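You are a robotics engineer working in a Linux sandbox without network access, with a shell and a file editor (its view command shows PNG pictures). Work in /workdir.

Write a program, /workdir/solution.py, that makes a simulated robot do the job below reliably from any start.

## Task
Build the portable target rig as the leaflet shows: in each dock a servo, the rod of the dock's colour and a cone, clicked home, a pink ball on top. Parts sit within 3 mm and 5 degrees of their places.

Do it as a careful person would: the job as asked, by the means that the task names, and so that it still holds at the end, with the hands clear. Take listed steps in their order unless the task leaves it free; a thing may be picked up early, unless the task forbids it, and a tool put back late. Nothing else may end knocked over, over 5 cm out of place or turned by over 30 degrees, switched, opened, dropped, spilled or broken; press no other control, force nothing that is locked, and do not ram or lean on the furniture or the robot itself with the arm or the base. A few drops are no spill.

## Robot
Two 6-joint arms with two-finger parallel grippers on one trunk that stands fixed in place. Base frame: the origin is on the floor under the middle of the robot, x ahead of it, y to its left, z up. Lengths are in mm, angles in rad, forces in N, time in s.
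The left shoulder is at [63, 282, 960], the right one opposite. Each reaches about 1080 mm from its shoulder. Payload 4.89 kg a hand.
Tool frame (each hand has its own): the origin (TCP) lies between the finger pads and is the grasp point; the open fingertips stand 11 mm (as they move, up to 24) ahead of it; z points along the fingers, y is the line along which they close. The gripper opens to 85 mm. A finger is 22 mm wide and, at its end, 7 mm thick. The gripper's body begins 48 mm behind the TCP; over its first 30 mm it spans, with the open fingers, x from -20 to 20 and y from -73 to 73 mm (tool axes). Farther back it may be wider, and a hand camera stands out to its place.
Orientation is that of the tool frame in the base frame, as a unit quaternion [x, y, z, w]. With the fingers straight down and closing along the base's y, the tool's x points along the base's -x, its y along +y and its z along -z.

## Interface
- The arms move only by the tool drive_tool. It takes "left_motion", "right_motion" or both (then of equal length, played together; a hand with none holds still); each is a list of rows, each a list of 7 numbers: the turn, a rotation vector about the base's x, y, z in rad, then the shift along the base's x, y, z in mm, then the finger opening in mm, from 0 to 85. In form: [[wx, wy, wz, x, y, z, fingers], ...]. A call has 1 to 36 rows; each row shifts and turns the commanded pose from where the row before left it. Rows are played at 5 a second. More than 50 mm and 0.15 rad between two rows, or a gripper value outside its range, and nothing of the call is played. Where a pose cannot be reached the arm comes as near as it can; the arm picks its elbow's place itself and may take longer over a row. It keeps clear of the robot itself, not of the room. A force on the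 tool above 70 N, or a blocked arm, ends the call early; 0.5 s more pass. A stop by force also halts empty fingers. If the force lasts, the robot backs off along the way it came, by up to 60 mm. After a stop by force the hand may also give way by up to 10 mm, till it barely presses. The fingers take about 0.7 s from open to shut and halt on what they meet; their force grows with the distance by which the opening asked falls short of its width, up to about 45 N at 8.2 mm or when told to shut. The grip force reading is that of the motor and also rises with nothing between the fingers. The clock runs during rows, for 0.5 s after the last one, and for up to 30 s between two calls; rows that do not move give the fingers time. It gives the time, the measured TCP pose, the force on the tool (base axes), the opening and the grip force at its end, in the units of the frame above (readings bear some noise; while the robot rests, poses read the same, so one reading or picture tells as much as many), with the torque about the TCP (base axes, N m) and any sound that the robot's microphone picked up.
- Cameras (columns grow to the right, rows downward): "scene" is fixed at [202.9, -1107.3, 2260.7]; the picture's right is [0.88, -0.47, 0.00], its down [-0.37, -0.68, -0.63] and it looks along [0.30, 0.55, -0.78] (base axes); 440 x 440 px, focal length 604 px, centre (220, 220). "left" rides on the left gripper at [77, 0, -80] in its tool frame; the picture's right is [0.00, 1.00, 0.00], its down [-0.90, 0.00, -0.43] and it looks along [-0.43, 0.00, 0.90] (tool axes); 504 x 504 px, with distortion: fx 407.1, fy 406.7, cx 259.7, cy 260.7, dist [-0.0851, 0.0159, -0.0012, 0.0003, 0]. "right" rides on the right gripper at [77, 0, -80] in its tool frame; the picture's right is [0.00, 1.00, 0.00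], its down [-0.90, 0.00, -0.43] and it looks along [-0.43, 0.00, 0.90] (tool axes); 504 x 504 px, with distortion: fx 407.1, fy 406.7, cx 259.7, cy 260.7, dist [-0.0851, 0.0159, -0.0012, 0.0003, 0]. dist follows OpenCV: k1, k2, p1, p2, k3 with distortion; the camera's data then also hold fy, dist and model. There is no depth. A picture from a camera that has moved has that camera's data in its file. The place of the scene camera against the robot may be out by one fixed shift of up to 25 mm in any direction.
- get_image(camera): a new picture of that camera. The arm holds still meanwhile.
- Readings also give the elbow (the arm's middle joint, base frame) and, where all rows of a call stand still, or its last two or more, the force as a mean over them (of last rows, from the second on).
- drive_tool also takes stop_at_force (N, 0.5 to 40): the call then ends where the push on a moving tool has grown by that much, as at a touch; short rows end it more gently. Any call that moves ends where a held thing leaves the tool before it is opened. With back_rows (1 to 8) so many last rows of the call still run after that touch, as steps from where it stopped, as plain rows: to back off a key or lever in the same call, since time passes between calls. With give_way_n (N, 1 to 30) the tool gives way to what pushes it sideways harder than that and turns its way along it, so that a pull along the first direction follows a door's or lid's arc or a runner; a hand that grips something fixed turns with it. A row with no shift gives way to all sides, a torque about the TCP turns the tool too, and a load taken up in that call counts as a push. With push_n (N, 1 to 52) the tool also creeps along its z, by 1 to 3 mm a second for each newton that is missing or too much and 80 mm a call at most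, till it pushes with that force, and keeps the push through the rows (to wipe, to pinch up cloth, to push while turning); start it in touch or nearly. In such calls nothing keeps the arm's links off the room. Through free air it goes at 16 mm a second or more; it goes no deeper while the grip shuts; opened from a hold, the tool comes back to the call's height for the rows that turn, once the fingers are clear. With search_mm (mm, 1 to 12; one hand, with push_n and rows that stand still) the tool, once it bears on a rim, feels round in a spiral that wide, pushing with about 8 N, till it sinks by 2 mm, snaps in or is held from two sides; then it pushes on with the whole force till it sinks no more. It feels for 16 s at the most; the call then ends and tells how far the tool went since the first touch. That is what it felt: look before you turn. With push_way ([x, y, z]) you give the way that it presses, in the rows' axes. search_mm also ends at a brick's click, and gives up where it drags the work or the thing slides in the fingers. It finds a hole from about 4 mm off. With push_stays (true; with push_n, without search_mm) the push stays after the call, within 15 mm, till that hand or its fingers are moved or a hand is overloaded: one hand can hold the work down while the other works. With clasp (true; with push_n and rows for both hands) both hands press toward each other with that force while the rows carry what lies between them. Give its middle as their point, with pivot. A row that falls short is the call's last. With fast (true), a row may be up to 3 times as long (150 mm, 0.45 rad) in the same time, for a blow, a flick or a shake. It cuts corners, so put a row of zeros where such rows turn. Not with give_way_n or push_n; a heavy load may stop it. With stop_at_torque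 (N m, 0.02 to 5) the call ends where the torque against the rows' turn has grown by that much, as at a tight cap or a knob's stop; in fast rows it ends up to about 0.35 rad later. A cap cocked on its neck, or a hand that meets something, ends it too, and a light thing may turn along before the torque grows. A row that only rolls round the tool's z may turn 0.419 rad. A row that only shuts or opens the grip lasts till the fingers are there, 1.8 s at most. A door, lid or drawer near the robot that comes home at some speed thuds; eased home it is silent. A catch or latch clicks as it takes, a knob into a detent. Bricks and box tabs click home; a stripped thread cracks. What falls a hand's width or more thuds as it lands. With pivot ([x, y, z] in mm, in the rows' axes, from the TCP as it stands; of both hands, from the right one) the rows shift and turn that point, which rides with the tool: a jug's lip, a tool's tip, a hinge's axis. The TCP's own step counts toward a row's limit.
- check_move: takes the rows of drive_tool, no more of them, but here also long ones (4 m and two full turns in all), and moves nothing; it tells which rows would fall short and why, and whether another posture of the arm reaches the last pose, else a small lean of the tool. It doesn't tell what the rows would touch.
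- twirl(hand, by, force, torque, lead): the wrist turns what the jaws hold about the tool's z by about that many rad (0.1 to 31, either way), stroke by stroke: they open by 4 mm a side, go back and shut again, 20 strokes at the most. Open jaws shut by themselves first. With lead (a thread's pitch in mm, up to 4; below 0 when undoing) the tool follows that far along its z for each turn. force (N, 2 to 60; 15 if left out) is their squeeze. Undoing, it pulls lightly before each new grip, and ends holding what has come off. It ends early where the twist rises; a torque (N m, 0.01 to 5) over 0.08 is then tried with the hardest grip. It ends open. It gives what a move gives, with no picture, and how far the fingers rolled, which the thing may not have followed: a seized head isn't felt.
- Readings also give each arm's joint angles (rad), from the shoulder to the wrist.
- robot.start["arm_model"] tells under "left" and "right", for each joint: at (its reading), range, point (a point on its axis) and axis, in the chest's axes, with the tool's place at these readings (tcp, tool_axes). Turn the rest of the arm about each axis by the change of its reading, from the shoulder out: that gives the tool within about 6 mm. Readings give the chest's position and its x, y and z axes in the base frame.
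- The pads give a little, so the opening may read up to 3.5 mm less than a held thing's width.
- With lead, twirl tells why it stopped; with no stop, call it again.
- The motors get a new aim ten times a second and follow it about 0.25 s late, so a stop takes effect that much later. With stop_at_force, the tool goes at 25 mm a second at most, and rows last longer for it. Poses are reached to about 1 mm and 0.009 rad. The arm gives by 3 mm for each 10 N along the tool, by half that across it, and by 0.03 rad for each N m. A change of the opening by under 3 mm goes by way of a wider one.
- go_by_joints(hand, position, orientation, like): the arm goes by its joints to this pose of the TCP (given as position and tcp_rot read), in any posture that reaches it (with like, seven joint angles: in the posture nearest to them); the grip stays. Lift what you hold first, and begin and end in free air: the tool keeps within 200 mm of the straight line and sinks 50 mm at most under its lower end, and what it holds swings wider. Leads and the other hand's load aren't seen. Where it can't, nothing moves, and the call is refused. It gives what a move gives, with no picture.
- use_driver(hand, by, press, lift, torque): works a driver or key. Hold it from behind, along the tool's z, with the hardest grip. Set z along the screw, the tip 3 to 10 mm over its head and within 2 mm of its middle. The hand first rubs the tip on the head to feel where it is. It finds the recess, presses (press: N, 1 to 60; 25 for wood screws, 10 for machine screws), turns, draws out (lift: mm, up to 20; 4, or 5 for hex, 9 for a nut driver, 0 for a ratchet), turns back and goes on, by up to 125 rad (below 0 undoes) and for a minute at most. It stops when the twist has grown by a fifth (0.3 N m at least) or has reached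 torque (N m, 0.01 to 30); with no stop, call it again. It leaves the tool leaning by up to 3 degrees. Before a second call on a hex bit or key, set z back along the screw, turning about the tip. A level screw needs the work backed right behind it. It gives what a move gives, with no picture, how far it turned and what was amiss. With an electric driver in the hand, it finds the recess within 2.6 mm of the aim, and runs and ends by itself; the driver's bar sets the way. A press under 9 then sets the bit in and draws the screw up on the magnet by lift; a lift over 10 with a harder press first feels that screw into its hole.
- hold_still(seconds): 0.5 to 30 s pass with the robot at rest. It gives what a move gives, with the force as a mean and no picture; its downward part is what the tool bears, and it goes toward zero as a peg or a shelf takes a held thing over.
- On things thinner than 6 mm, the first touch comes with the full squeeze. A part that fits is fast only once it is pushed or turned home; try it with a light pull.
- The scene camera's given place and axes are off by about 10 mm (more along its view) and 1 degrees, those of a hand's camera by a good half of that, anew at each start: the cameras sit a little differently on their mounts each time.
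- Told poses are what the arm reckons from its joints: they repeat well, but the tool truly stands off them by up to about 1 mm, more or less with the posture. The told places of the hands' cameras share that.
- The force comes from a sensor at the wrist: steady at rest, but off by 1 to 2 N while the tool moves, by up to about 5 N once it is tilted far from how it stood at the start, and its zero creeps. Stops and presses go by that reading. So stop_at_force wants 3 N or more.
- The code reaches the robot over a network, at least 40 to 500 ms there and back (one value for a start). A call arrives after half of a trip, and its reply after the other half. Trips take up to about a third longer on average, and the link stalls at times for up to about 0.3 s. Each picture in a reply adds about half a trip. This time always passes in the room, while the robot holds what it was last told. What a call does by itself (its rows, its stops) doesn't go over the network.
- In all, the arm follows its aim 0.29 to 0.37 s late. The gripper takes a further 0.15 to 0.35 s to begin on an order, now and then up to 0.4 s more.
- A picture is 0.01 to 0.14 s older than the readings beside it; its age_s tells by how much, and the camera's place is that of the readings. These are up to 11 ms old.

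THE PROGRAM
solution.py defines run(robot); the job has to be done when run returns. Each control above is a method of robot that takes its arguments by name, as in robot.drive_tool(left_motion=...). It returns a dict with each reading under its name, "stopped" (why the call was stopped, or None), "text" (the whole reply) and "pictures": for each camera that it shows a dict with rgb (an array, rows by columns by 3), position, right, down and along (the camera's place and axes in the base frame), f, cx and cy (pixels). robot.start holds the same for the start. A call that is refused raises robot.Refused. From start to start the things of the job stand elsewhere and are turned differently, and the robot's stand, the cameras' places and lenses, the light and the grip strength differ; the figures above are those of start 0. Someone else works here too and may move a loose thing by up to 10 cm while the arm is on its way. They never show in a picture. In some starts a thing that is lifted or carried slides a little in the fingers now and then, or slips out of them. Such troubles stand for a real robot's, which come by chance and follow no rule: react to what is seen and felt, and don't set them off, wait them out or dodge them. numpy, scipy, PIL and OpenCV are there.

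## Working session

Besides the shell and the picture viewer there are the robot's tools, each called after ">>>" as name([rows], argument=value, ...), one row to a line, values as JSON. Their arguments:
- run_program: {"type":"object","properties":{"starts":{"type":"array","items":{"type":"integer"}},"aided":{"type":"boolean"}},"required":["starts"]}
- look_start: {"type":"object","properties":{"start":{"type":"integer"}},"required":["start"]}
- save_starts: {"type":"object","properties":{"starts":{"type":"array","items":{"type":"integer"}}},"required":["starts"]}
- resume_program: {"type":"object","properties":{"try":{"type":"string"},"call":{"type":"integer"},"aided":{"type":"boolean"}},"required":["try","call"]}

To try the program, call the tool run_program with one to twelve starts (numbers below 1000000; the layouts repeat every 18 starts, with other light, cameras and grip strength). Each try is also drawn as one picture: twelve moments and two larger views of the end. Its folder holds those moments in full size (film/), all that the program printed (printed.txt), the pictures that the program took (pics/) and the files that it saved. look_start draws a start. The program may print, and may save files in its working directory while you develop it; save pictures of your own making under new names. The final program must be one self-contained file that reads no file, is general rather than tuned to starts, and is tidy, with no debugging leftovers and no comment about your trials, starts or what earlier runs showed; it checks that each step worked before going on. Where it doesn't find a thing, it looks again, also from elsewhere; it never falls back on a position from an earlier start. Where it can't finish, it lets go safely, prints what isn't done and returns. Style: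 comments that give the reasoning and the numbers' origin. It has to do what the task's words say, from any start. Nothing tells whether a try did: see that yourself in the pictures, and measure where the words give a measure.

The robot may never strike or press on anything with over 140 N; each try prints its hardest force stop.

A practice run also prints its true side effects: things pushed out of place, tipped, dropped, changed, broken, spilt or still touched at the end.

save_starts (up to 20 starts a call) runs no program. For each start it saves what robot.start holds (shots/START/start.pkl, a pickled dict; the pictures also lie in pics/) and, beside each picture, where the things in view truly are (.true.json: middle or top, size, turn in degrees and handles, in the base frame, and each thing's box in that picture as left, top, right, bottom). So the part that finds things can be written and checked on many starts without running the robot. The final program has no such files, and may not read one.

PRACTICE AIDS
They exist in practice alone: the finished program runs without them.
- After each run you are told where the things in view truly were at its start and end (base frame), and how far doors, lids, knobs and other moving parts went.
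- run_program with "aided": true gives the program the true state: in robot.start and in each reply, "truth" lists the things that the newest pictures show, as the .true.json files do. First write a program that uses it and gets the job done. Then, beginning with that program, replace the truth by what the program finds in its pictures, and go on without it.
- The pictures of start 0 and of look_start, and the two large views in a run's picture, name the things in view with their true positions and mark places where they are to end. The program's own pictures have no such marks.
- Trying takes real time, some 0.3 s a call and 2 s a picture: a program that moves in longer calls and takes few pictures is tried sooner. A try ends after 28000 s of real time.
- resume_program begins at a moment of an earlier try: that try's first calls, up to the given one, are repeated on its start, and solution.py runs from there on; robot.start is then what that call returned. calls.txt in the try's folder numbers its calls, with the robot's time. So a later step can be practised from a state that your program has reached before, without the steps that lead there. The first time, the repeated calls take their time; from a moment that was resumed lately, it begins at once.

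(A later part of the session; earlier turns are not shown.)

View /workdir/v/a.png

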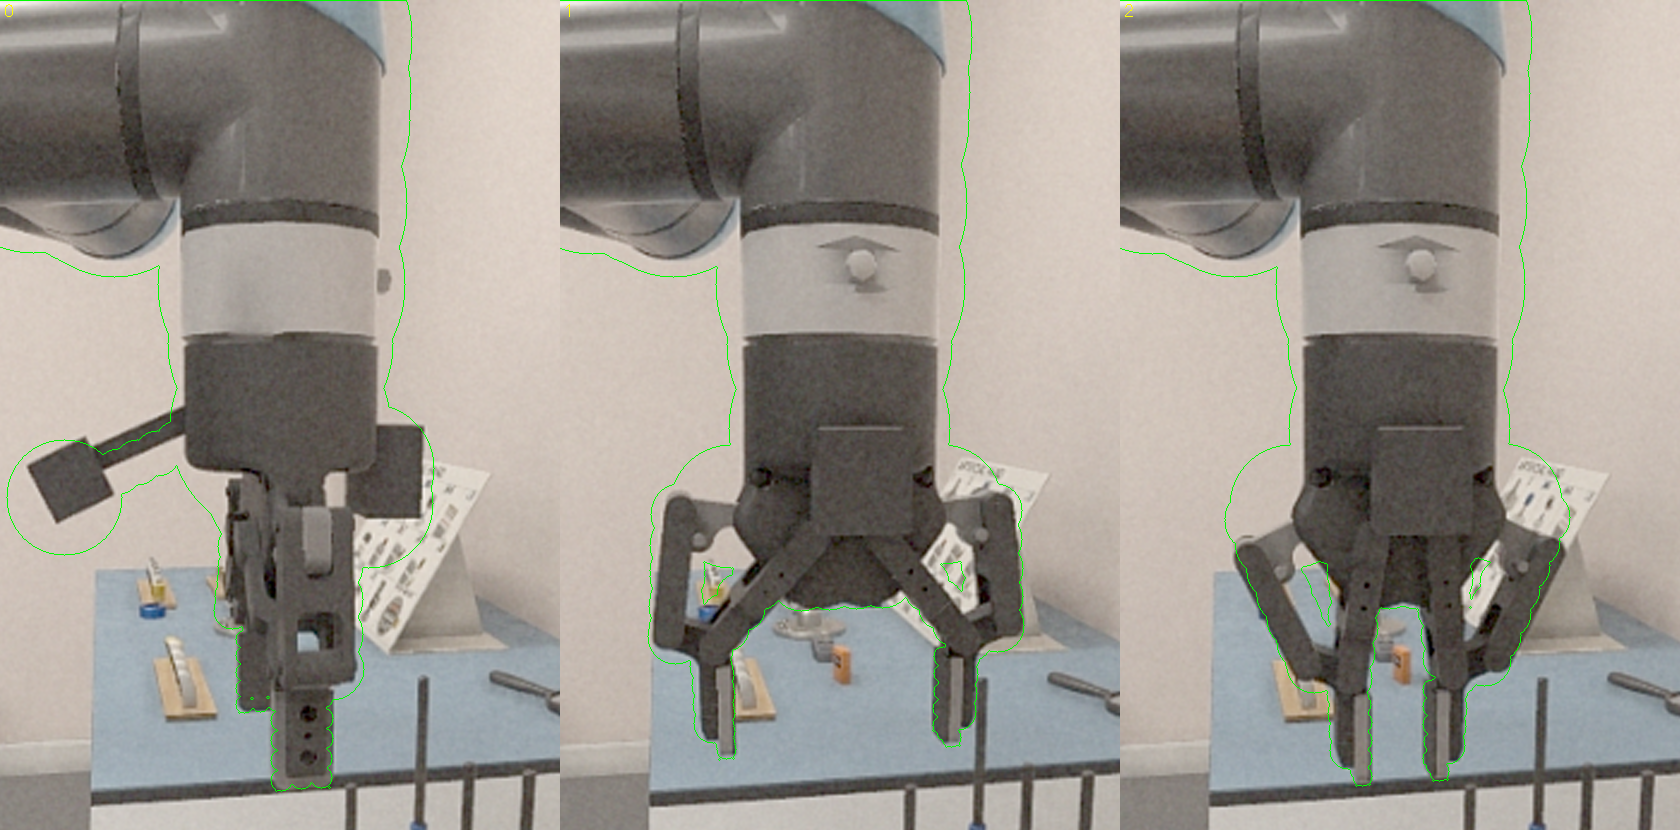

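```bash
cd /workdir && ls && cat src/10_geometry.py src/20_models.py
```

```text
ba0.py
build.py
cal0.pkl
dev.py
e1.py
e2.py
e3.py
me.py
mf.py
mk.sh
mod0.py
mont.py
pics
runs
sheet.py
shots
solution.py
src
start0
t.py
truth.py
v
vm.py
xlib.py
import itertools
from collections import namedtuple

import cv2
import numpy as np
from scipy.sparse.csgraph import dijkstra
from scipy.spatial import ConvexHull
from scipy.spatial.transform import Rotation

# ---------------------------------------------------------------------------
# Poses: 4 x 4 matrices, lengths in mm
# ---------------------------------------------------------------------------
EX, EY, EZ = np.eye(3)
rad, norm = np.radians, np.linalg.norm


def unit(v):
    return v / np.maximum(norm(v, axis=-1, keepdims=True), 1e-12)


def turn(rotvec):
    return Rotation.from_rotvec(rotvec).as_matrix()


def rotvec(R):
    return Rotation.from_matrix(R).as_rotvec()


def pose(p=(0, 0, 0), R=None):
    T = np.eye(4)
    T[:3, 3] = p
    if R is not None:
        T[:3, :3] = R
    return T


def upright(p, yaw=0.0):
    return pose(p, turn(yaw * EZ))


def inverse(T):
    return pose(-T[:3, :3].T @ T[:3, 3], T[:3, :3].T)


def apply(T, points):
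    return np.asarray(points, float) @ T[:3, :3].T + T[:3, 3]


def shifted(T, by):
    return pose(T[:3, 3] + by, T[:3, :3])


def twisted(T, twist):
    """T turned by twist[:3] about its own origin and shifted by twist[3:], both in its own axes."""
    return T @ pose(twist[3:], turn(twist[:3]))


def twist_between(A, B):
    D = inverse(A) @ B
    return np.r_[rotvec(D[:3, :3]), D[:3, 3]]


def angle_between(a, b):
    return np.arctan2(norm(np.cross(a, b)), a @ b)


def swing(a, b):
    """The shortest turn that takes direction a to direction b."""
    return turn(unit(np.cross(a, b)) * angle_between(a, b))


def heading(v):
    return np.arctan2(v[1], v[0])


def wrap(angle):
    return (angle + np.pi) % (2 * np.pi) - np.pi


# ---------------------------------------------------------------------------
# Shapes: every thing is a list of convex solids, each with a look
# ---------------------------------------------------------------------------
# Colours as the hand cameras show them, as multiples of the grey table top.
LOOKS = {
    "table": (1.0, 1.0, 1.0), "black": (0.17, 0.17, 0.17), "finger": (0.27, 0.27, 0.27),
    "plate": (0.52, 0.53, 0.56), "wall": (0.88, 0.88, 0.88), "white": (1.2, 1.2, 1.2),
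    "wood": (1.15, 0.88, 0.56), "pink": (1.25, 0.47, 1.05), "red": (1.1, 0.28, 0.26),
    "blue": (0.24, 0.5, 1.05), "yellow": (1.35, 1.15, 0.22), "green": (0.26, 0.75, 0.32),
    "bracket": (1.1, 1.1, 1.12),
}


class Polytope:
    """The convex hull of some points, with its face planes and its edges."""

    def __init__(self, points, look):
        hull = ConvexHull(points)
        self.look, self.corners = look, hull.points[hull.vertices]
        self.middle = (self.corners.min(0) + self.corners.max(0)) / 2
        self.inside = self.corners.mean(0)
        self.radius = norm(self.corners - self.middle, axis=1).max()
        self.planes = hull.equations[np.unique(hull.equations.round(4) + 0.0, axis=0, return_index=True)[1]]
        edges = [(*np.delete(simplex, k), f, g)
                 for f, simplex in enumerate(hull.simplices) for k, g in enumerate(hull.neighbors[f])
                 if f < g and hull.equations[f, :3] @ hull.equations[g, :3] < 0.99999]
        a, b, f, g = np.array(edges).T
        self.edge_from, self.edge_to = hull.points[a], hull.points[b]
        self.edge_faces = hull.equations[f], hull.equations[g]

    def rim(self, eye):
        """Start and end points of the edges that outline the solid for an eye."""
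        facing = [face[:, :3] @ eye + face[:, 3] > 0 for face in self.edge_faces]
        on_rim = facing[0] != facing[1]
        return self.edge_from[on_rim], self.edge_to[on_rim]

    def hit(self, eye, rays):
        """How far each ray goes until it enters the solid (inf where it misses)."""
        outside = self.planes[:, :3] @ eye + self.planes[:, 3]
        rate = rays @ self.planes[:, :3].T
        t = -outside / np.where(np.abs(rate) < 1e-12, 1e-12, rate)
        enter = np.where(rate < 0, t, -np.inf).max(1)
        leave = np.where(rate >= 0, t, np.inf).min(1)
        return np.where((enter < leave) & (enter > 0), enter, np.inf)


class Sphere:
    def __init__(self, radius, look):
        self.look, self.radius = look, radius
        self.middle = self.inside = np.zeros(3)

    def rim(self, eye):
        d = max(norm(eye), self.radius + 1)
        a = np.linspace(0, 2 * np.pi, 73)
        circle = np.c_[np.cos(a), np.sin(a), 0 * a] @ swing(EZ, unit(eye + 1e-6)).T
        points = eye * (self.radius / d) ** 2 + circle * self.radius * np.sqrt(1 - (self.radius / d) ** 2)
        return points[:-1], points[1:]

    def hit(self, eye, rays):
        along = -rays @ eye
        square = along ** 2 - eye @ eye + self.radius ** 2
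        return np.where((square > 0) & (along > 0), along - np.sqrt(np.abs(square)), np.inf)


def box(xs, ys, zs, look):
    return Polytope(list(itertools.product(xs, ys, zs)), look)


def lathe(profile, look, sides=32):
    """A round solid about z from (radius, height) pairs; the polygon has the circle's mean radius."""
    a = (np.arange(sides) + 0.5) * 2 * np.pi / sides
    grow = 3 / (1 + 2 * np.cos(np.pi / sides))
    return Polytope([(r * grow * np.cos(t), r * grow * np.sin(t), z) for r, z in profile for t in a], look)


def both(v):
    return -v, v


Body = namedtuple("Body", "solids T")


# ---------------------------------------------------------------------------
# The kit. Sizes were measured in close pictures; each part's origin is the
# middle of its foot (a ball's: its centre), with z along its axis.
# ---------------------------------------------------------------------------
TABLE_Z = 740.0
PLATE_HALF, PLATE_H = (94.3, 199.4), 10.0
DOCK_AT = {"red": (-35, 150), "blue": (45, 75), "yellow": (-35, 0), "green": (45, -75), "white": (-35, -150)}
DOCK_FLOOR, DOCK_RIM, LABEL_BEFORE_DOCK = 13.0, 20.3, 34.0
ROD_LENGTH = {"red": 90, "blue": 170, "yellow": 110, "green": 150, "white": 130}
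SERVO_H, SOCKET_FLOOR = 83.5, 64.0
CONE_H, CONE_R, CONE_BORE = 57.6, 24.4, 17.0
BALL_R, BALL_IN_CONE = 29.0, 78.0
TRAY_H, RACK_H, RACK_FLOOR = 12.0, 22.0, 2.0


def plate_solids():
    solids = [box(both(PLATE_HALF[0]), both(PLATE_HALF[1]), (0, PLATE_H), "plate")]
    rim = (DOCK_RIM - 0.1, DOCK_RIM)
    for colour, (x, y) in DOCK_AT.items():
        label = [(x - LABEL_BEFORE_DOCK + sx * u, y + sy * v, z) for sx in (-1, 1) for sy in (-1, 1)
                 for u, v in ((9.9, 16.1), (8.9, 18.5), (6.6, 19.5)) for z in (PLATE_H, PLATE_H + 0.1)]
        solids += [Polytope(label, colour), box((x - 16.8, x + 16.8), (y - 20.8, y + 20.8), (PLATE_H, rim[0]), "wall")]
        for s in (-1, 1):
            solids += [box((x + s * 14, x + s * 16.8), (y - 20.8, y + 20.8), rim, "white"),
                       box((x - 14, x + 14), (y + s * 18, y + s * 20.8), rim, "white")]
    return solids


def servo_solids():
    """A black case and socket, and a pale bracket that hangs on a black hub."""
    half, full = np.linspace(0, np.pi, 9), np.arange(16) * np.pi / 8
    arm = [(-10.4, 60.6), (10.4, 60.6)] + [(10.4 * np.cos(a), 38.2 - 10.4 * np.sin(a)) for a in half]
    return [box(both(17.35), both(13.4), (0, 49.6), "black"),
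            lathe([(7.75, 63.4), (7.75, SERVO_H - 0.5), (7.25, SERVO_H)], "black", 24),
            box(both(23.9), both(10.4), (60.6, 63.4), "bracket"),
            Polytope([(x, 9.8 * np.cos(a), 38.2 + 9.8 * np.sin(a)) for x in both(21.1) for a in full], "black"),
            *(Polytope([(s * x, y, z) for x in (21.1, 23.9) for y, z in arm], "bracket") for s in (-1, 1))]


def rod_solids(colour):
    top = ROD_LENGTH[colour]
    return [lathe([(3.2, 0), (4, 0.8), (4, 26.5)], "black", 16),
            lathe([(6, 26.5), (6.5, 27), (6.5, 55.9), (6, 56.4)], colour, 16),
            lathe([(4, 56.4), (4, top - 0.8), (3.2, top)], "black", 16)]


PLATE = plate_solids()
SOLIDS = {
    "servo": servo_solids(),
    "cone": [lathe([(7.75, 0), (7.75, 17.5)], "black", 24),
             lathe([(7.75, 17.5), (CONE_R, 49.8), (CONE_R, CONE_H)], "black")],
    "ball": [Sphere(BALL_R, "pink")],
    **{colour: rod_solids(colour) for colour in ROD_LENGTH},
}

# Simpler hulls for keeping clear: a block is (half x, half y), a round is (lower radius, upper radius).
Hull = namedtuple("Hull", "form a b low high")
HULLS = {
    "servo": [Hull("block", 17.5, 13.5, 0, 50), Hull("block", 24, 10.5, 28, 63.5), Hull("round", 8, 8, 63, SERVO_H)],
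    "cone": [Hull("round", 8, 8, 0, 17.5), Hull("round", 8, CONE_R, 17.5, 50), Hull("round", CONE_R, CONE_R, 50, CONE_H)],
    "ball": [Hull("ball", BALL_R, BALL_R, -BALL_R, BALL_R)],
    **{colour: [Hull("round", 4, 4, 0, top), Hull("round", 6.5, 6.5, 26.5, 56.5)] for colour, top in ROD_LENGTH.items()},
}


def hull_distance(hull, p):
    if hull.form == "ball":
        return norm(p, axis=-1) - hull.a
    height = np.maximum(hull.low - p[..., 2], p[..., 2] - hull.high)
    if hull.form == "block":
        gaps = np.stack([np.abs(p[..., 0]) - hull.a, np.abs(p[..., 1]) - hull.b, height], -1)
    else:
        slope = (hull.b - hull.a) / (hull.high - hull.low)
        radius = hull.a + slope * (np.clip(p[..., 2], hull.low, hull.high) - hull.low)
        gaps = np.stack([(np.hypot(p[..., 0], p[..., 1]) - radius) / np.hypot(1, slope), height], -1)
    return norm(np.maximum(gaps, 0), axis=-1) + np.minimum(gaps.max(-1), 0)


def beads(a, b, radius, spacing):
    """Spheres (x, y, z, radius) in a row from a to b."""
    points = np.linspace(a, b, int(np.ceil(norm(np.subtract(b, a)) / spacing)) + 1)
    return np.c_[points, np.full(len(points), radius)]


# A carried part, as spheres that fill it.
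BEADS = {
    "servo": np.vstack([beads((-8, 0, 12), (8, 0, 12), 18, 20), beads((-13, 0, 36), (13, 0, 36), 16, 15),
                        beads((-15, 0, 55), (15, 0, 55), 14, 15), [(0, 0, 75, 11)]]),
    "cone": np.array([(0, 0, 7, 10), (0, 0, 22, 13), (0, 0, 36, 19)]
                     + [(14 * np.cos(a), 14 * np.sin(a), 50, 12) for a in np.arange(6) * np.pi / 3]),
    "ball": np.array([(0, 0, 0, BALL_R)]),
    **{colour: beads((0, 0, 4), (0, 0, top - 4), 7, 10) for colour, top in ROD_LENGTH.items()},
}


class Part:
    """shape is 'servo', 'cone', 'ball' or a rod's colour; dock is where it is fitted, if it is."""

    def __init__(self, shape, T, dock=None):
        self.shape, self.T, self.dock = shape, T, dock
        self.kind = "rod" if shape in ROD_LENGTH else shape
        self.name = f"{shape} rod" if self.kind == "rod" else shape

    @property
    def body(self):
        return Body(SOLIDS[self.shape], self.T)

    @property
    def middle(self):
        return apply(self.T, middle_of(self.shape))

    @property
    def lean(self):
        return 0.0 if self.kind == "ball" else angle_between(self.T[:3, 2], EZ)


def middle_of(shape):
    hulls = HULLS[shape]
    return EZ * (min(h.low for h in hulls) + max(h.high for h in hulls)) / 2


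# ---------------------------------------------------------------------------
# The hand
# ---------------------------------------------------------------------------
FULL_GAP = 85.0
FINGERS_DOWN = np.diag([-1.0, 1.0, -1.0])
CAMERA_IN_TOOL = pose((76.7, 0, -79.7), turn(-np.arcsin(0.4307) * EY) @ turn(np.pi / 2 * EZ))


def fingertip(gap):
    """How far the tips stand ahead of the TCP: they swing on 57.5 mm links, from 11 mm (open) to 24 mm (shut)."""
    return np.sqrt(57.5 ** 2 - (gap / 2 - 5.6) ** 2) - 33


# One finger as the camera sees it, from the inner edge of its tip: pad, pad carrier and linkage.
FINGER = [box(both(11.3), (0, 7), (-38, 0), "finger"), box(both(8), (6, 15), (-40, -4), "finger"),
          Polytope([(x, y, z) for x in both(20) for y, z in ((1, -40), (8, -35), (33, -42), (48, -85), (-3, -85))],
                   "finger")]


def finger_bodies(gap):
    return [(FINGER, upright((0, side * gap / 2, fingertip(gap)), yaw)) for side, yaw in ((1, 0), (-1, np.pi))]


def hand_spheres(gap):
    """The gripper with its camera as spheres in the tool frame."""
    y, tip = gap / 2, fingertip(gap)
    elbow = (0, 55 + 7 * gap / FULL_GAP, -82 - 4 * gap / FULL_GAP)
    finger = np.vstack(
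        [beads((x, y + 3.5, tip - 3.5), (x, y + 3.5, tip - 34), 4.2, 8) for x in (-7.5, 0, 7.5)]
        + [[(x, y + v, tip - 0.7, 0.7) for x in both(10) for v in (0.7, 6.3)],
           beads((0, y + 8, tip - 12), (0, y + 9, tip - 36), 8, 9)]
        + [beads((x, y + 9, tip - 46), (x, 14, -82), 9, 12) for x in both(12)]
        + [beads((x, y + 22, tip - 50), np.add(elbow, (x, 0, 0)), 11, 12) for x in both(6)])
    trunk = np.vstack([beads((x, -16, -60), (x, 16, -60), 12, 11) for x in (-9, 0, 9)]
                      + [beads((0, -42, -88), (0, 42, -88), 24, 21), beads((0, 0, -118), (0, 0, -150), 43, 32),
                         beads((-36, 0, -88), (-36, 0, -102), 26, 14),
                         beads((40, 0, -112), (70, 0, -98), 9, 10), [(83, 0, -92, 22)]])
    return np.vstack([finger, finger * (1, -1, 1, 1), trunk])
```

```bash
cd /workdir && cat src/30_vision.py src/40_arm.py
```

```text
# ---------------------------------------------------------------------------
# Pictures, and fitting shapes to the edges in them
# ---------------------------------------------------------------------------
class View:
    """One picture of a hand camera. mounts[hand] corrects the camera's told place."""

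    def __init__(self, picture, hand, gap, mounts):
        self.hand, self.gap, self.mounts = hand, gap, mounts
        self.rgb = np.asarray(picture["rgb"], np.float32)
        # Lens blur mixes light, not picture values: edges lie true only with the gamma of 2.2 undone.
        self.light = cv2.GaussianBlur((self.rgb / 255) ** 2.2, (0, 0), 0.7)
        self.size = self.rgb.shape[1::-1]
        self.focal = np.array([picture["f"], picture.get("fy", picture["f"])], float)
        self.centre = np.array([picture["cx"], picture["cy"]], float)
        self.dist = np.array(picture.get("dist", np.zeros(5)), float)
        axes = np.array([picture[k] for k in ("right", "down", "along")], float).T
        self.told = pose(picture["position"], Rotation.from_matrix(axes).as_matrix())
        self.nudge = np.eye(4)

    @property
    def T(self):
        return self.told @ self.nudge @ self.mounts[self.hand]

    @property
    def tool(self):
        return self.told @ self.nudge @ inverse(CAMERA_IN_TOOL)

    def fingers(self):
        return [Body(solids, self.tool @ T) for solids, T in finger_bodies(self.gap)]

    def pixels(self, q):
        """Pixels of points given in the camera's frame; points far outside the lens's field stay outside."""
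        xy = q[..., :2] / np.maximum(q[..., 2:], 1e-3)
        x, y = xy[..., 0], xy[..., 1]
        r2 = np.minimum(x * x + y * y, 1.5)
        k1, k2, p1, p2, k3 = self.dist
        radial = 1 + r2 * (k1 + r2 * (k2 + r2 * k3))
        xc, yc = np.clip(x, -1, 1), np.clip(y, -1, 1)
        bent = np.stack([x * radial + 2 * p1 * xc * yc + p2 * (r2 + 2 * xc * xc),
                         y * radial + p1 * (r2 + 2 * yc * yc) + 2 * p2 * xc * yc], -1)
        return bent * self.focal + self.centre

    def project(self, points):
        return self.pixels(apply(inverse(self.T), points))

    def rays(self, uv):
        """Unit directions in the base frame through pixels."""
        K = np.array([[self.focal[0], 0, self.centre[0]], [0, self.focal[1], self.centre[1]], [0, 0, 1]])
        xy = cv2.undistortPoints(np.asarray(uv, float).reshape(-1, 1, 2), K, self.dist).reshape(-1, 2)
        return unit(np.c_[xy, np.ones(len(xy))]) @ self.T[:3, :3].T

    def on_plane(self, uv, z):
        eye, rays = self.T[:3, 3], self.rays(uv)
        return eye + rays * ((z - eye[2]) / np.minimum(rays[:, 2], -0.05))[:, None]

    def within(self, uv, border=0):
        return ((uv >= border) & (uv <= np.array(self.size) - 1 - border)).all(-1)

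    def sample(self, image, uv):
        grid = uv.reshape(len(uv), -1, 2).astype(np.float32)
        out = cv2.remap(image, grid, None, cv2.INTER_LINEAR, borderMode=cv2.BORDER_REPLICATE)
        return out.reshape(uv.shape[:-1] + image.shape[2:])


def cast(eye, rays, bodies):
    """For each ray the distance to the first solid, that solid's colour and the index of its body."""
    depth, owner = np.full(len(rays), np.inf), np.full(len(rays), -1)
    colour = np.tile(LOOKS["table"], (len(rays), 1))
    for index, body in enumerate(bodies):
        own_eye, own_rays = (eye - body.T[:3, 3]) @ body.T[:3, :3], rays @ body.T[:3, :3]
        for solid in body.solids:
            to = solid.middle - own_eye
            near = np.flatnonzero(to @ to - np.maximum(own_rays @ to, 0) ** 2 < solid.radius ** 2)
            if len(near):
                t = solid.hit(own_eye, own_rays[near])
                first = t < depth[near]
                depth[near[first]], owner[near[first]] = t[first], index
                colour[near[first]] = LOOKS[solid.look]
    return depth, colour, owner


Outline = namedtuple("Outline", "points normals weights contrast solid")


def outline(view, body, others, spacing=3.0):
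    """Points of a body (own frame) where the picture should show an edge, with the colour step there."""
    to_camera = inverse(view.T) @ body.T
    eye = inverse(to_camera)[:3, 3]
    parts = []
    for index, solid in enumerate(body.solids):
        a, b = solid.rim(eye)
        ahead = np.minimum(apply(to_camera, a)[:, 2], apply(to_camera, b)[:, 2]) > 20
        a, b = a[ahead], b[ahead]
        length = norm(view.pixels(apply(to_camera, b)) - view.pixels(apply(to_camera, a)), axis=1)
        count = np.clip(np.ceil(length / spacing), 1, 60).astype(int)
        edge = np.repeat(np.arange(len(a)), count)
        share = (np.arange(len(edge)) - np.repeat(np.cumsum(count) - count, count) + 0.5) / count[edge]
        points = a[edge] + (b - a)[edge] * share[:, None]
        parts.append((points, unit(b - a)[edge], np.minimum(length / count / spacing, 2)[edge],
                      np.tile(solid.inside, (len(edge), 1)), np.tile(LOOKS[solid.look], (len(edge), 1)),
                      np.full(len(edge), index)))
    points, tangent, weights, inside, colour, index = (np.concatenate(c) for c in zip(*parts))
    uv = view.pixels(apply(to_camera, points))
    along = unit(view.pixels(apply(to_camera, points + 0.1 * tangent)) - uv)
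    normals = along[:, ::-1] * (1, -1)
    inward = view.pixels(apply(to_camera, points + 0.01 * (inside - points))) - uv
    normals *= -np.sign((normals * inward).sum(1))[:, None]
    seen = np.flatnonzero(view.within(uv, 4) & (weights > 0.05))
    if not len(seen):
        return Outline(points[:0], normals[:0], weights[:0], colour[:0], index[:0])
    # Two rays on each side of an edge tell whether it is hidden and what lies behind it.
    probes = uv[seen] + np.array([-2.0, -0.4, 0.4, 2.5])[:, None, None] * normals[seen]
    depth, shown, owner = cast(view.T[:3, 3], view.rays(probes), [body] + list(others))
    depth, shown, owner = depth.reshape(4, -1), shown.reshape(4, -1, 3), owner.reshape(4, -1)
    distance = norm(points[seen] - eye, axis=1)
    contrast = colour[seen] - shown[2]
    good = ((owner[:2] == 0).all(0) & (norm(shown[1] - colour[seen], axis=1) < 0.01)
            & ((depth[2:] > distance - 4) | (owner[2:] == 0)).all(0)
            & (norm(contrast, axis=1) > 0.45) & (norm(shown[3] - colour[seen], axis=1) > 0.3))
    seen = seen[good]
    return Outline(points[seen], normals[seen], weights[seen], unit(contrast[good]), index[seen])


def find_edges(view, uv, normals, contrast, reach):
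    """Along each normal: the offset (px) of the best edge with the expected colour step, and its strength."""
    steps = np.arange(-reach - 2, reach + 2.01, 0.5)
    profile = view.sample(view.light, uv[:, None] + steps[:, None] * normals[:, None])
    # Ratios choose the edge, so that black on the dark plate counts as much as the plate on the table.
    ratio = (np.log(profile ** (1 / 2.2) + 0.05) * contrast[:, None]).sum(2)
    drop = (ratio[:, :-4] - ratio[:, 4:])[:, 2:-2]
    best = (drop * (1 - 0.5 * (steps[4:-4] / reach) ** 2)).argmax(1)
    rows = np.arange(len(uv))
    # Differences place it: their peak lies on the edge, whatever the blur.
    level = (profile * contrast[:, None]).sum(2)
    slope = level[:, :-2] - level[:, 2:]
    window = best[:, None] + np.arange(1, 6)
    peak = window[rows, slope[rows[:, None], window].argmax(1)]
    left, mid, right = (slope[rows, peak + k] for k in (-1, 0, 1))
    fine = np.clip(0.5 * (right - left) / np.maximum(2 * mid - left - right, 1e-6), -1, 1)
    return steps[peak + 1] + 0.5 * fine, drop[rows, best]


def edge_terms(view, body, line, reach):
    """Edge offsets, their weights, their derivatives by a twist of the body, and the share found in place."""
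    to_camera = inverse(view.T) @ body.T
    uv = view.pixels(apply(to_camera, line.points))
    offset, strength = find_edges(view, uv, line.normals, line.contrast, reach)
    by_shift = np.stack([((view.pixels(apply(to_camera, line.points + 0.01 * e)) - uv) * line.normals).sum(1)
                         for e in np.eye(3)], 1) / 0.01
    jacobian = np.c_[np.cross(line.points, by_shift), by_shift]
    sure = np.clip((strength - 0.06) / 0.12, 0, 1)
    weights = line.weights * sure / (1 + (offset / (0.15 * reach + 0.1)) ** 2)
    return offset, weights, jacobian, line.weights @ (sure * (np.abs(offset) < 1.3))


def carry(T):
    """The matrix that turns a small twist of a frame into the twist of a frame that lies at T in it."""
    R, (x, y, z) = T[:3, :3], T[:3, 3]
    return np.block([[R.T, np.zeros((3, 3))], [-R.T @ np.array([[0, -z, y], [z, 0, -x], [-y, x, 0]]), R.T]])


# A told camera place is off by about 0.4 mm and 1.5 mrad, differently in each posture.
POSE_NOISE = np.r_[[0.0015] * 3, [0.4] * 3]
# Edge samples 3 px apart share their errors, so each counts as if it were 1 px off.
EDGE_NOISE = 1.0
Fit = namedtuple("Fit", "T quality length sigma")


def fit(solids, start, spread, views, others=(), reaches=(8, 5, 3, 3, 2), pose_noise=POSE_NOISE):
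    """Fit a body's pose to the edges in some views. spread: how far each twist component may be from start."""
    T, prior = start, np.diag(1 / np.square(spread))
    H, found, length = prior, 0.0, 0.0
    for round_, reach in enumerate(reaches):
        if round_ % 2 == 0:
            lines = [outline(v, Body(solids, T), list(others) + v.fingers()) for v in views]
        H, g, found, length = prior.copy(), prior @ twist_between(T, start), 0.0, 0.0
        for view, line in zip(views, lines):
            if len(line.points) < 4:
                continue
            offset, weights, J, hits = edge_terms(view, Body(solids, T), line, reach)
            A, b = (J.T * weights) @ J / EDGE_NOISE ** 2, (J.T * weights) @ offset / EDGE_NOISE ** 2
            # However many edges a view has, it cannot place the body better than its own pose is known.
            C = carry(inverse(view.T) @ T) * pose_noise
            damp = np.linalg.inv(np.eye(6) + A @ C @ C.T)
            H, g = H + damp @ A, g + damp @ b
            found, length = found + hits, length + line.weights.sum()
        T = twisted(T, np.linalg.solve(H, g))
    return Fit(T, found / max(length, 1), length, np.sqrt(np.abs(np.diag(np.linalg.inv(H)))))


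# ---------------------------------------------------------------------------
# Arm kinematics and keeping clear
# ---------------------------------------------------------------------------
HANDS = {"left": 1, "right": -1}


def cross(a, b):
    return np.stack([a[..., i] * b[..., j] - a[..., j] * b[..., i] for i, j in ((1, 2), (2, 0), (0, 1))], -1)


def dot(a, b):
    return (a * b).sum(-1)


class Arm:
    """Closed-form model of one arm, elbow up, with its lengths taken from robot.start["arm_model"].

    Angles: heading of the arm's plane, shoulder (from upright), elbow (from straight),
    wrist pitch (from level), wrist lean (out of the plane), roll of the tool."""

    # The joints' ranges less a margin; the elbow keeps 6 mm of reach in hand, and the lean
    # stays well away from 90 degrees, where the wrist is singular.
    LOW = np.array([-1.7, -0.9, 0.24, -1.3, -1.2, -2.95])
    HIGH = np.array([1.7, 1.5, 2.5, 1.6, 1.2, 2.95])

    def __init__(self, hand, start):
        model = start["arm_model"][hand]
        base, _, _, elbow, wrist, lean, roll = np.array(model["point"], float)
        across, pitch_axis = np.array(model["axis"][1]), np.array(model["axis"][5])
        self.side = HANDS[hand]
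        self.base = base + start["chest position"]
        self.upper, self.fore = (norm(np.cross(v, across)) for v in (elbow - base, wrist - elbow))
        self.offset = (lean - base) @ across
        self.knuckle = abs((roll - lean) @ pitch_axis)
        self.tool = norm(np.array(model["tcp"]) - lean - pitch_axis * ((roll - lean) @ pitch_axis))

    def solve(self, Ts):
        """Angles for a stack of tool poses, and which of the poses can be reached."""
        z, x = Ts[:, :3, 2], Ts[:, :3, 0]
        to = Ts[:, :3, 3] - self.tool * z - self.base
        plane = np.arctan2(to[:, 1], to[:, 0]) - np.arcsin(np.clip(self.offset / norm(to[:, :2], axis=1), -1, 1))
        ahead, across = self.axes(plane)
        knuckle = unit(cross(z, across))
        wrist = to - self.knuckle * knuckle
        out, up = dot(wrist, ahead), wrist[:, 2]
        elbow = np.arccos(np.clip((out ** 2 + up ** 2 - self.upper ** 2 - self.fore ** 2)
                                  / (2 * self.upper * self.fore), -1, 1))
        shoulder = np.arctan2(out, up) - np.arctan2(self.fore * np.sin(elbow), self.upper + self.fore * np.cos(elbow))
        q = np.c_[plane, shoulder, elbow, np.arctan2(knuckle[:, 2], dot(knuckle, ahead)),
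                  np.arcsin(np.clip(dot(z, across), -1, 1)), np.arctan2(dot(cross(-knuckle, x), z), dot(-knuckle, x))]
        return q, ((q > self.LOW) & (q < self.HIGH)).all(1) & (q[:, 1:4].sum(1) < 4.6)

    @staticmethod
    def axes(plane):
        c, s = np.cos(plane), np.sin(plane)
        return np.c_[c, s, 0 * c], np.c_[-s, c, 0 * c]

    def place(self, q):
        """Tool poses for a stack of angles, and spheres round the arm's links."""
        ahead, across = self.axes(q[:, 0])
        cos, sin = np.cos(q)[:, :, None], np.sin(q)[:, :, None]
        bend = (q[:, 1] + q[:, 2])[:, None]
        elbow = self.base + self.upper * (sin[:, 1] * ahead + cos[:, 1] * EZ)
        wrist = elbow + self.fore * (np.sin(bend) * ahead + np.cos(bend) * EZ)
        knuckle = cos[:, 3] * ahead + sin[:, 3] * EZ
        z = -cos[:, 4] * cross(knuckle, across) + sin[:, 4] * across
        x = -cos[:, 5] * knuckle - sin[:, 5] * cross(z, knuckle)
        inner = wrist + self.offset * across
        head = inner + self.knuckle * knuckle
        Ts = np.tile(np.eye(4), (len(q), 1, 1))
        Ts[:, :3] = np.stack([x, cross(z, x), z, head + self.tool * z], -1)
        # Housings: 40 mm round the wrist joints and forearm, 60 mm at the elbow, and 6 mm to spare.
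        links = [(elbow, elbow + self.offset * across, 66, 3), (elbow, wrist, 48, 11),
                 (wrist - 0.16 * self.offset * across, inner, 48, 5), (inner - 20 * knuckle, head, 47, 5),
                 (head - 20 * z, head + 70 * z, 47, 4)]
        centres = np.concatenate([np.linspace(a, b, n, axis=1) for a, b, _, n in links], 1)
        return Ts, centres, np.concatenate([np.full(n, r) for _, _, r, n in links])

    def spheres(self, q, carried):
        """Centres and radii of the arm's spheres and of those that its tool carries."""
        Ts, centres, radii = self.place(q)
        moved = carried[:, :3] @ Ts[:, :3, :3].transpose(0, 2, 1) + Ts[:, None, :3, 3]
        return np.concatenate([moved, centres], 1), np.r_[carried[:, 3], radii]


class Grid:
    """A map of the table's part of the room, 2 mm a cell; rows run along x."""

    CELL, ORIGIN, SHAPE = 2.0, np.array([540.0, -780.0]), (330, 760)

    @classmethod
    def points(cls, z):
        xy = np.indices(cls.SHAPE).transpose(1, 2, 0) * cls.CELL + cls.ORIGIN
        return np.dstack([xy, np.full(cls.SHAPE, z)])

    @classmethod
    def read(cls, image, points):
        cell = np.clip(np.rint((np.asarray(points)[..., :2] - cls.ORIGIN) / cls.CELL).astype(int), 0,
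                       np.array(cls.SHAPE) - 1)
        return image[cell[..., 0], cell[..., 1]]

    @classmethod
    def grow(cls, image, mm):
        size = 2 * int(np.ceil(mm / cls.CELL)) + 1
        return cv2.dilate(image, cv2.getStructuringElement(cv2.MORPH_ELLIPSE, (size, size)))


class Room:
    """What there is to bump into: a height map of the flat things, and hulls at poses."""

    FAR = 30.0  # clearances are not told apart beyond this

    def __init__(self, ground, hulls):
        self.ground, self.hulls = ground, hulls

    def clearance(self, centres, radii):
        """The least free distance for each row of spheres."""
        least = np.minimum((centres[..., 2] - radii - Grid.read(self.ground, centres)).min(1), self.FAR)
        flat, flat_radii = centres.reshape(-1, 3), np.tile(radii, len(centres))
        for hulls, T in self.hulls:
            size = [max(h.a if h.form == "block" else max(h.a, h.b) for h in hulls), max(max(h.b, h.a * (
                h.form != "block")) for h in hulls)]
            corners = apply(T, list(itertools.product(both(size[0]), both(size[1]), (
                min(h.low for h in hulls), max(h.high for h in hulls)))))
            near = np.arange(len(flat))
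            for axis in (1, 0, 2):
                value, slack = flat[near, axis], flat_radii[near] + self.FAR
                near = near[(value > corners[:, axis].min() - slack) & (value < corners[:, axis].max() + slack)]
            if len(near):
                local = apply(inverse(T), flat[near])
                distance = np.min([hull_distance(h, local) for h in hulls], 0) - flat_radii[near]
                np.minimum.at(least, near // len(radii), distance)
        return least


def line_poses(A, B, step, turn_step=0.1):
    """Poses on the straight way from A (left out) to B."""
    spin, shift = rotvec(B[:3, :3] @ A[:3, :3].T), B[:3, 3] - A[:3, 3]
    count = int(max(1, np.ceil(norm(shift) / step), np.ceil(norm(spin) / turn_step)))
    return np.array([pose(A[:3, 3] + s * shift, turn(s * spin) @ A[:3, :3]) for s in np.arange(1, count + 1) / count])


def joint_line(arm, a, b, step):
    """Angles from a (left out) to b, so dense that no part of the hand moves by more than about step."""
    Ts = arm.place(np.linspace(a, b, 9))[0]
    travel = norm(np.diff(Ts[:, :3, 3], axis=0), axis=1).max() * 8 + 120 * np.abs(b - a)[3:].sum()
    return np.linspace(a, b, int(np.ceil(travel / step)) + 2)[1:]


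def find_way(arm, room, carried, start, goal, margin=14.0):
    """Corner angles of a free way between two sets of angles, or None.

    Lines in joint space cannot leave the arm's range. The way is taken directly, else over raised and
    drawn-back copies of its ends, else over scattered postures. It keeps the margin, except that close
    to an end it may be as tight as that end is."""
    ends = np.array([start, goal])
    end_poses = arm.place(ends)[0]
    end_room = np.minimum(room.clearance(*arm.spheres(ends, carried)) - 1.5, margin)

    def free(a, b):
        q = joint_line(arm, a, b, 12)
        away = np.abs(q[:, None] - ends).max(2) * 700
        needed = np.minimum(end_room + 0.1 * np.maximum(away - 25, 0), margin).min(1)
        return (room.clearance(*arm.spheres(q, carried)) >= needed).all()

    if free(start, goal):
        return [goal]
    copies = []
    for T in end_poses:
        inward = unit((arm.base - T[:3, 3]) * (1, 1, 0))
        copies += [shifted(T, up * EZ + back * inward) for up in (0, 40, 90, 150, 220, 300) for back in (0, 50, 120, 220)]
    q, reachable = arm.solve(np.array(copies))
    random = np.random.default_rng(0)
    blends = start + (goal - start) * random.random((150, 1))
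    scattered = np.clip(blends + random.normal(size=(150, 6)) * (0.2, 0.3, 0.4, 0.3, 0.3, 0.5), arm.LOW, arm.HIGH)
    for extra in (q[reachable], np.vstack([q[reachable], scattered])):
        extra = extra[room.clearance(*arm.spheres(extra, carried)) >= margin]
        nodes = np.vstack([ends, extra])
        at = arm.place(nodes)[0][:, :3, 3]
        cost = norm(at[:, None] - at, axis=2) + 100 * norm(nodes[:, None] - nodes, axis=2) + 40
        cost[0, 1] = cost[1, 0] = 0
        checked = set()
        # Lazy search: take the cheapest way, check its legs, drop one that is blocked, and again.
        for _ in range(250):
            before = dijkstra(cost, indices=0, return_predecessors=True)[1]
            way = [1]
            while before[way[-1]] >= 0:
                way.append(before[way[-1]])
            if len(way) == 1:
                break
            for a, b in zip(way[1:], way):
                if (a, b) not in checked and not free(nodes[a], nodes[b]):
                    cost[a, b] = cost[b, a] = 0
                    break
                checked.add((a, b))
            else:
                return list(nodes[way[-2::-1]])
    return None


def aimed(target, distance, azimuth, pitch, roll=0.0):
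    """The tool pose whose camera looks at target from that far, pitch degrees off straight down."""
    along = turn(rad(azimuth) * EZ) @ turn(-rad(pitch) * EY) @ -EZ
    R = turn(rad(azimuth) * EZ) @ swing(FINGERS_DOWN @ CAMERA_IN_TOOL[:3, 2], turn(-rad(pitch) * EY) @ -EZ)
    R = turn(rad(roll) * along) @ R @ FINGERS_DOWN
    return pose(np.asarray(target, float) - distance * along - R @ CAMERA_IN_TOOL[:3, 3], R)
```

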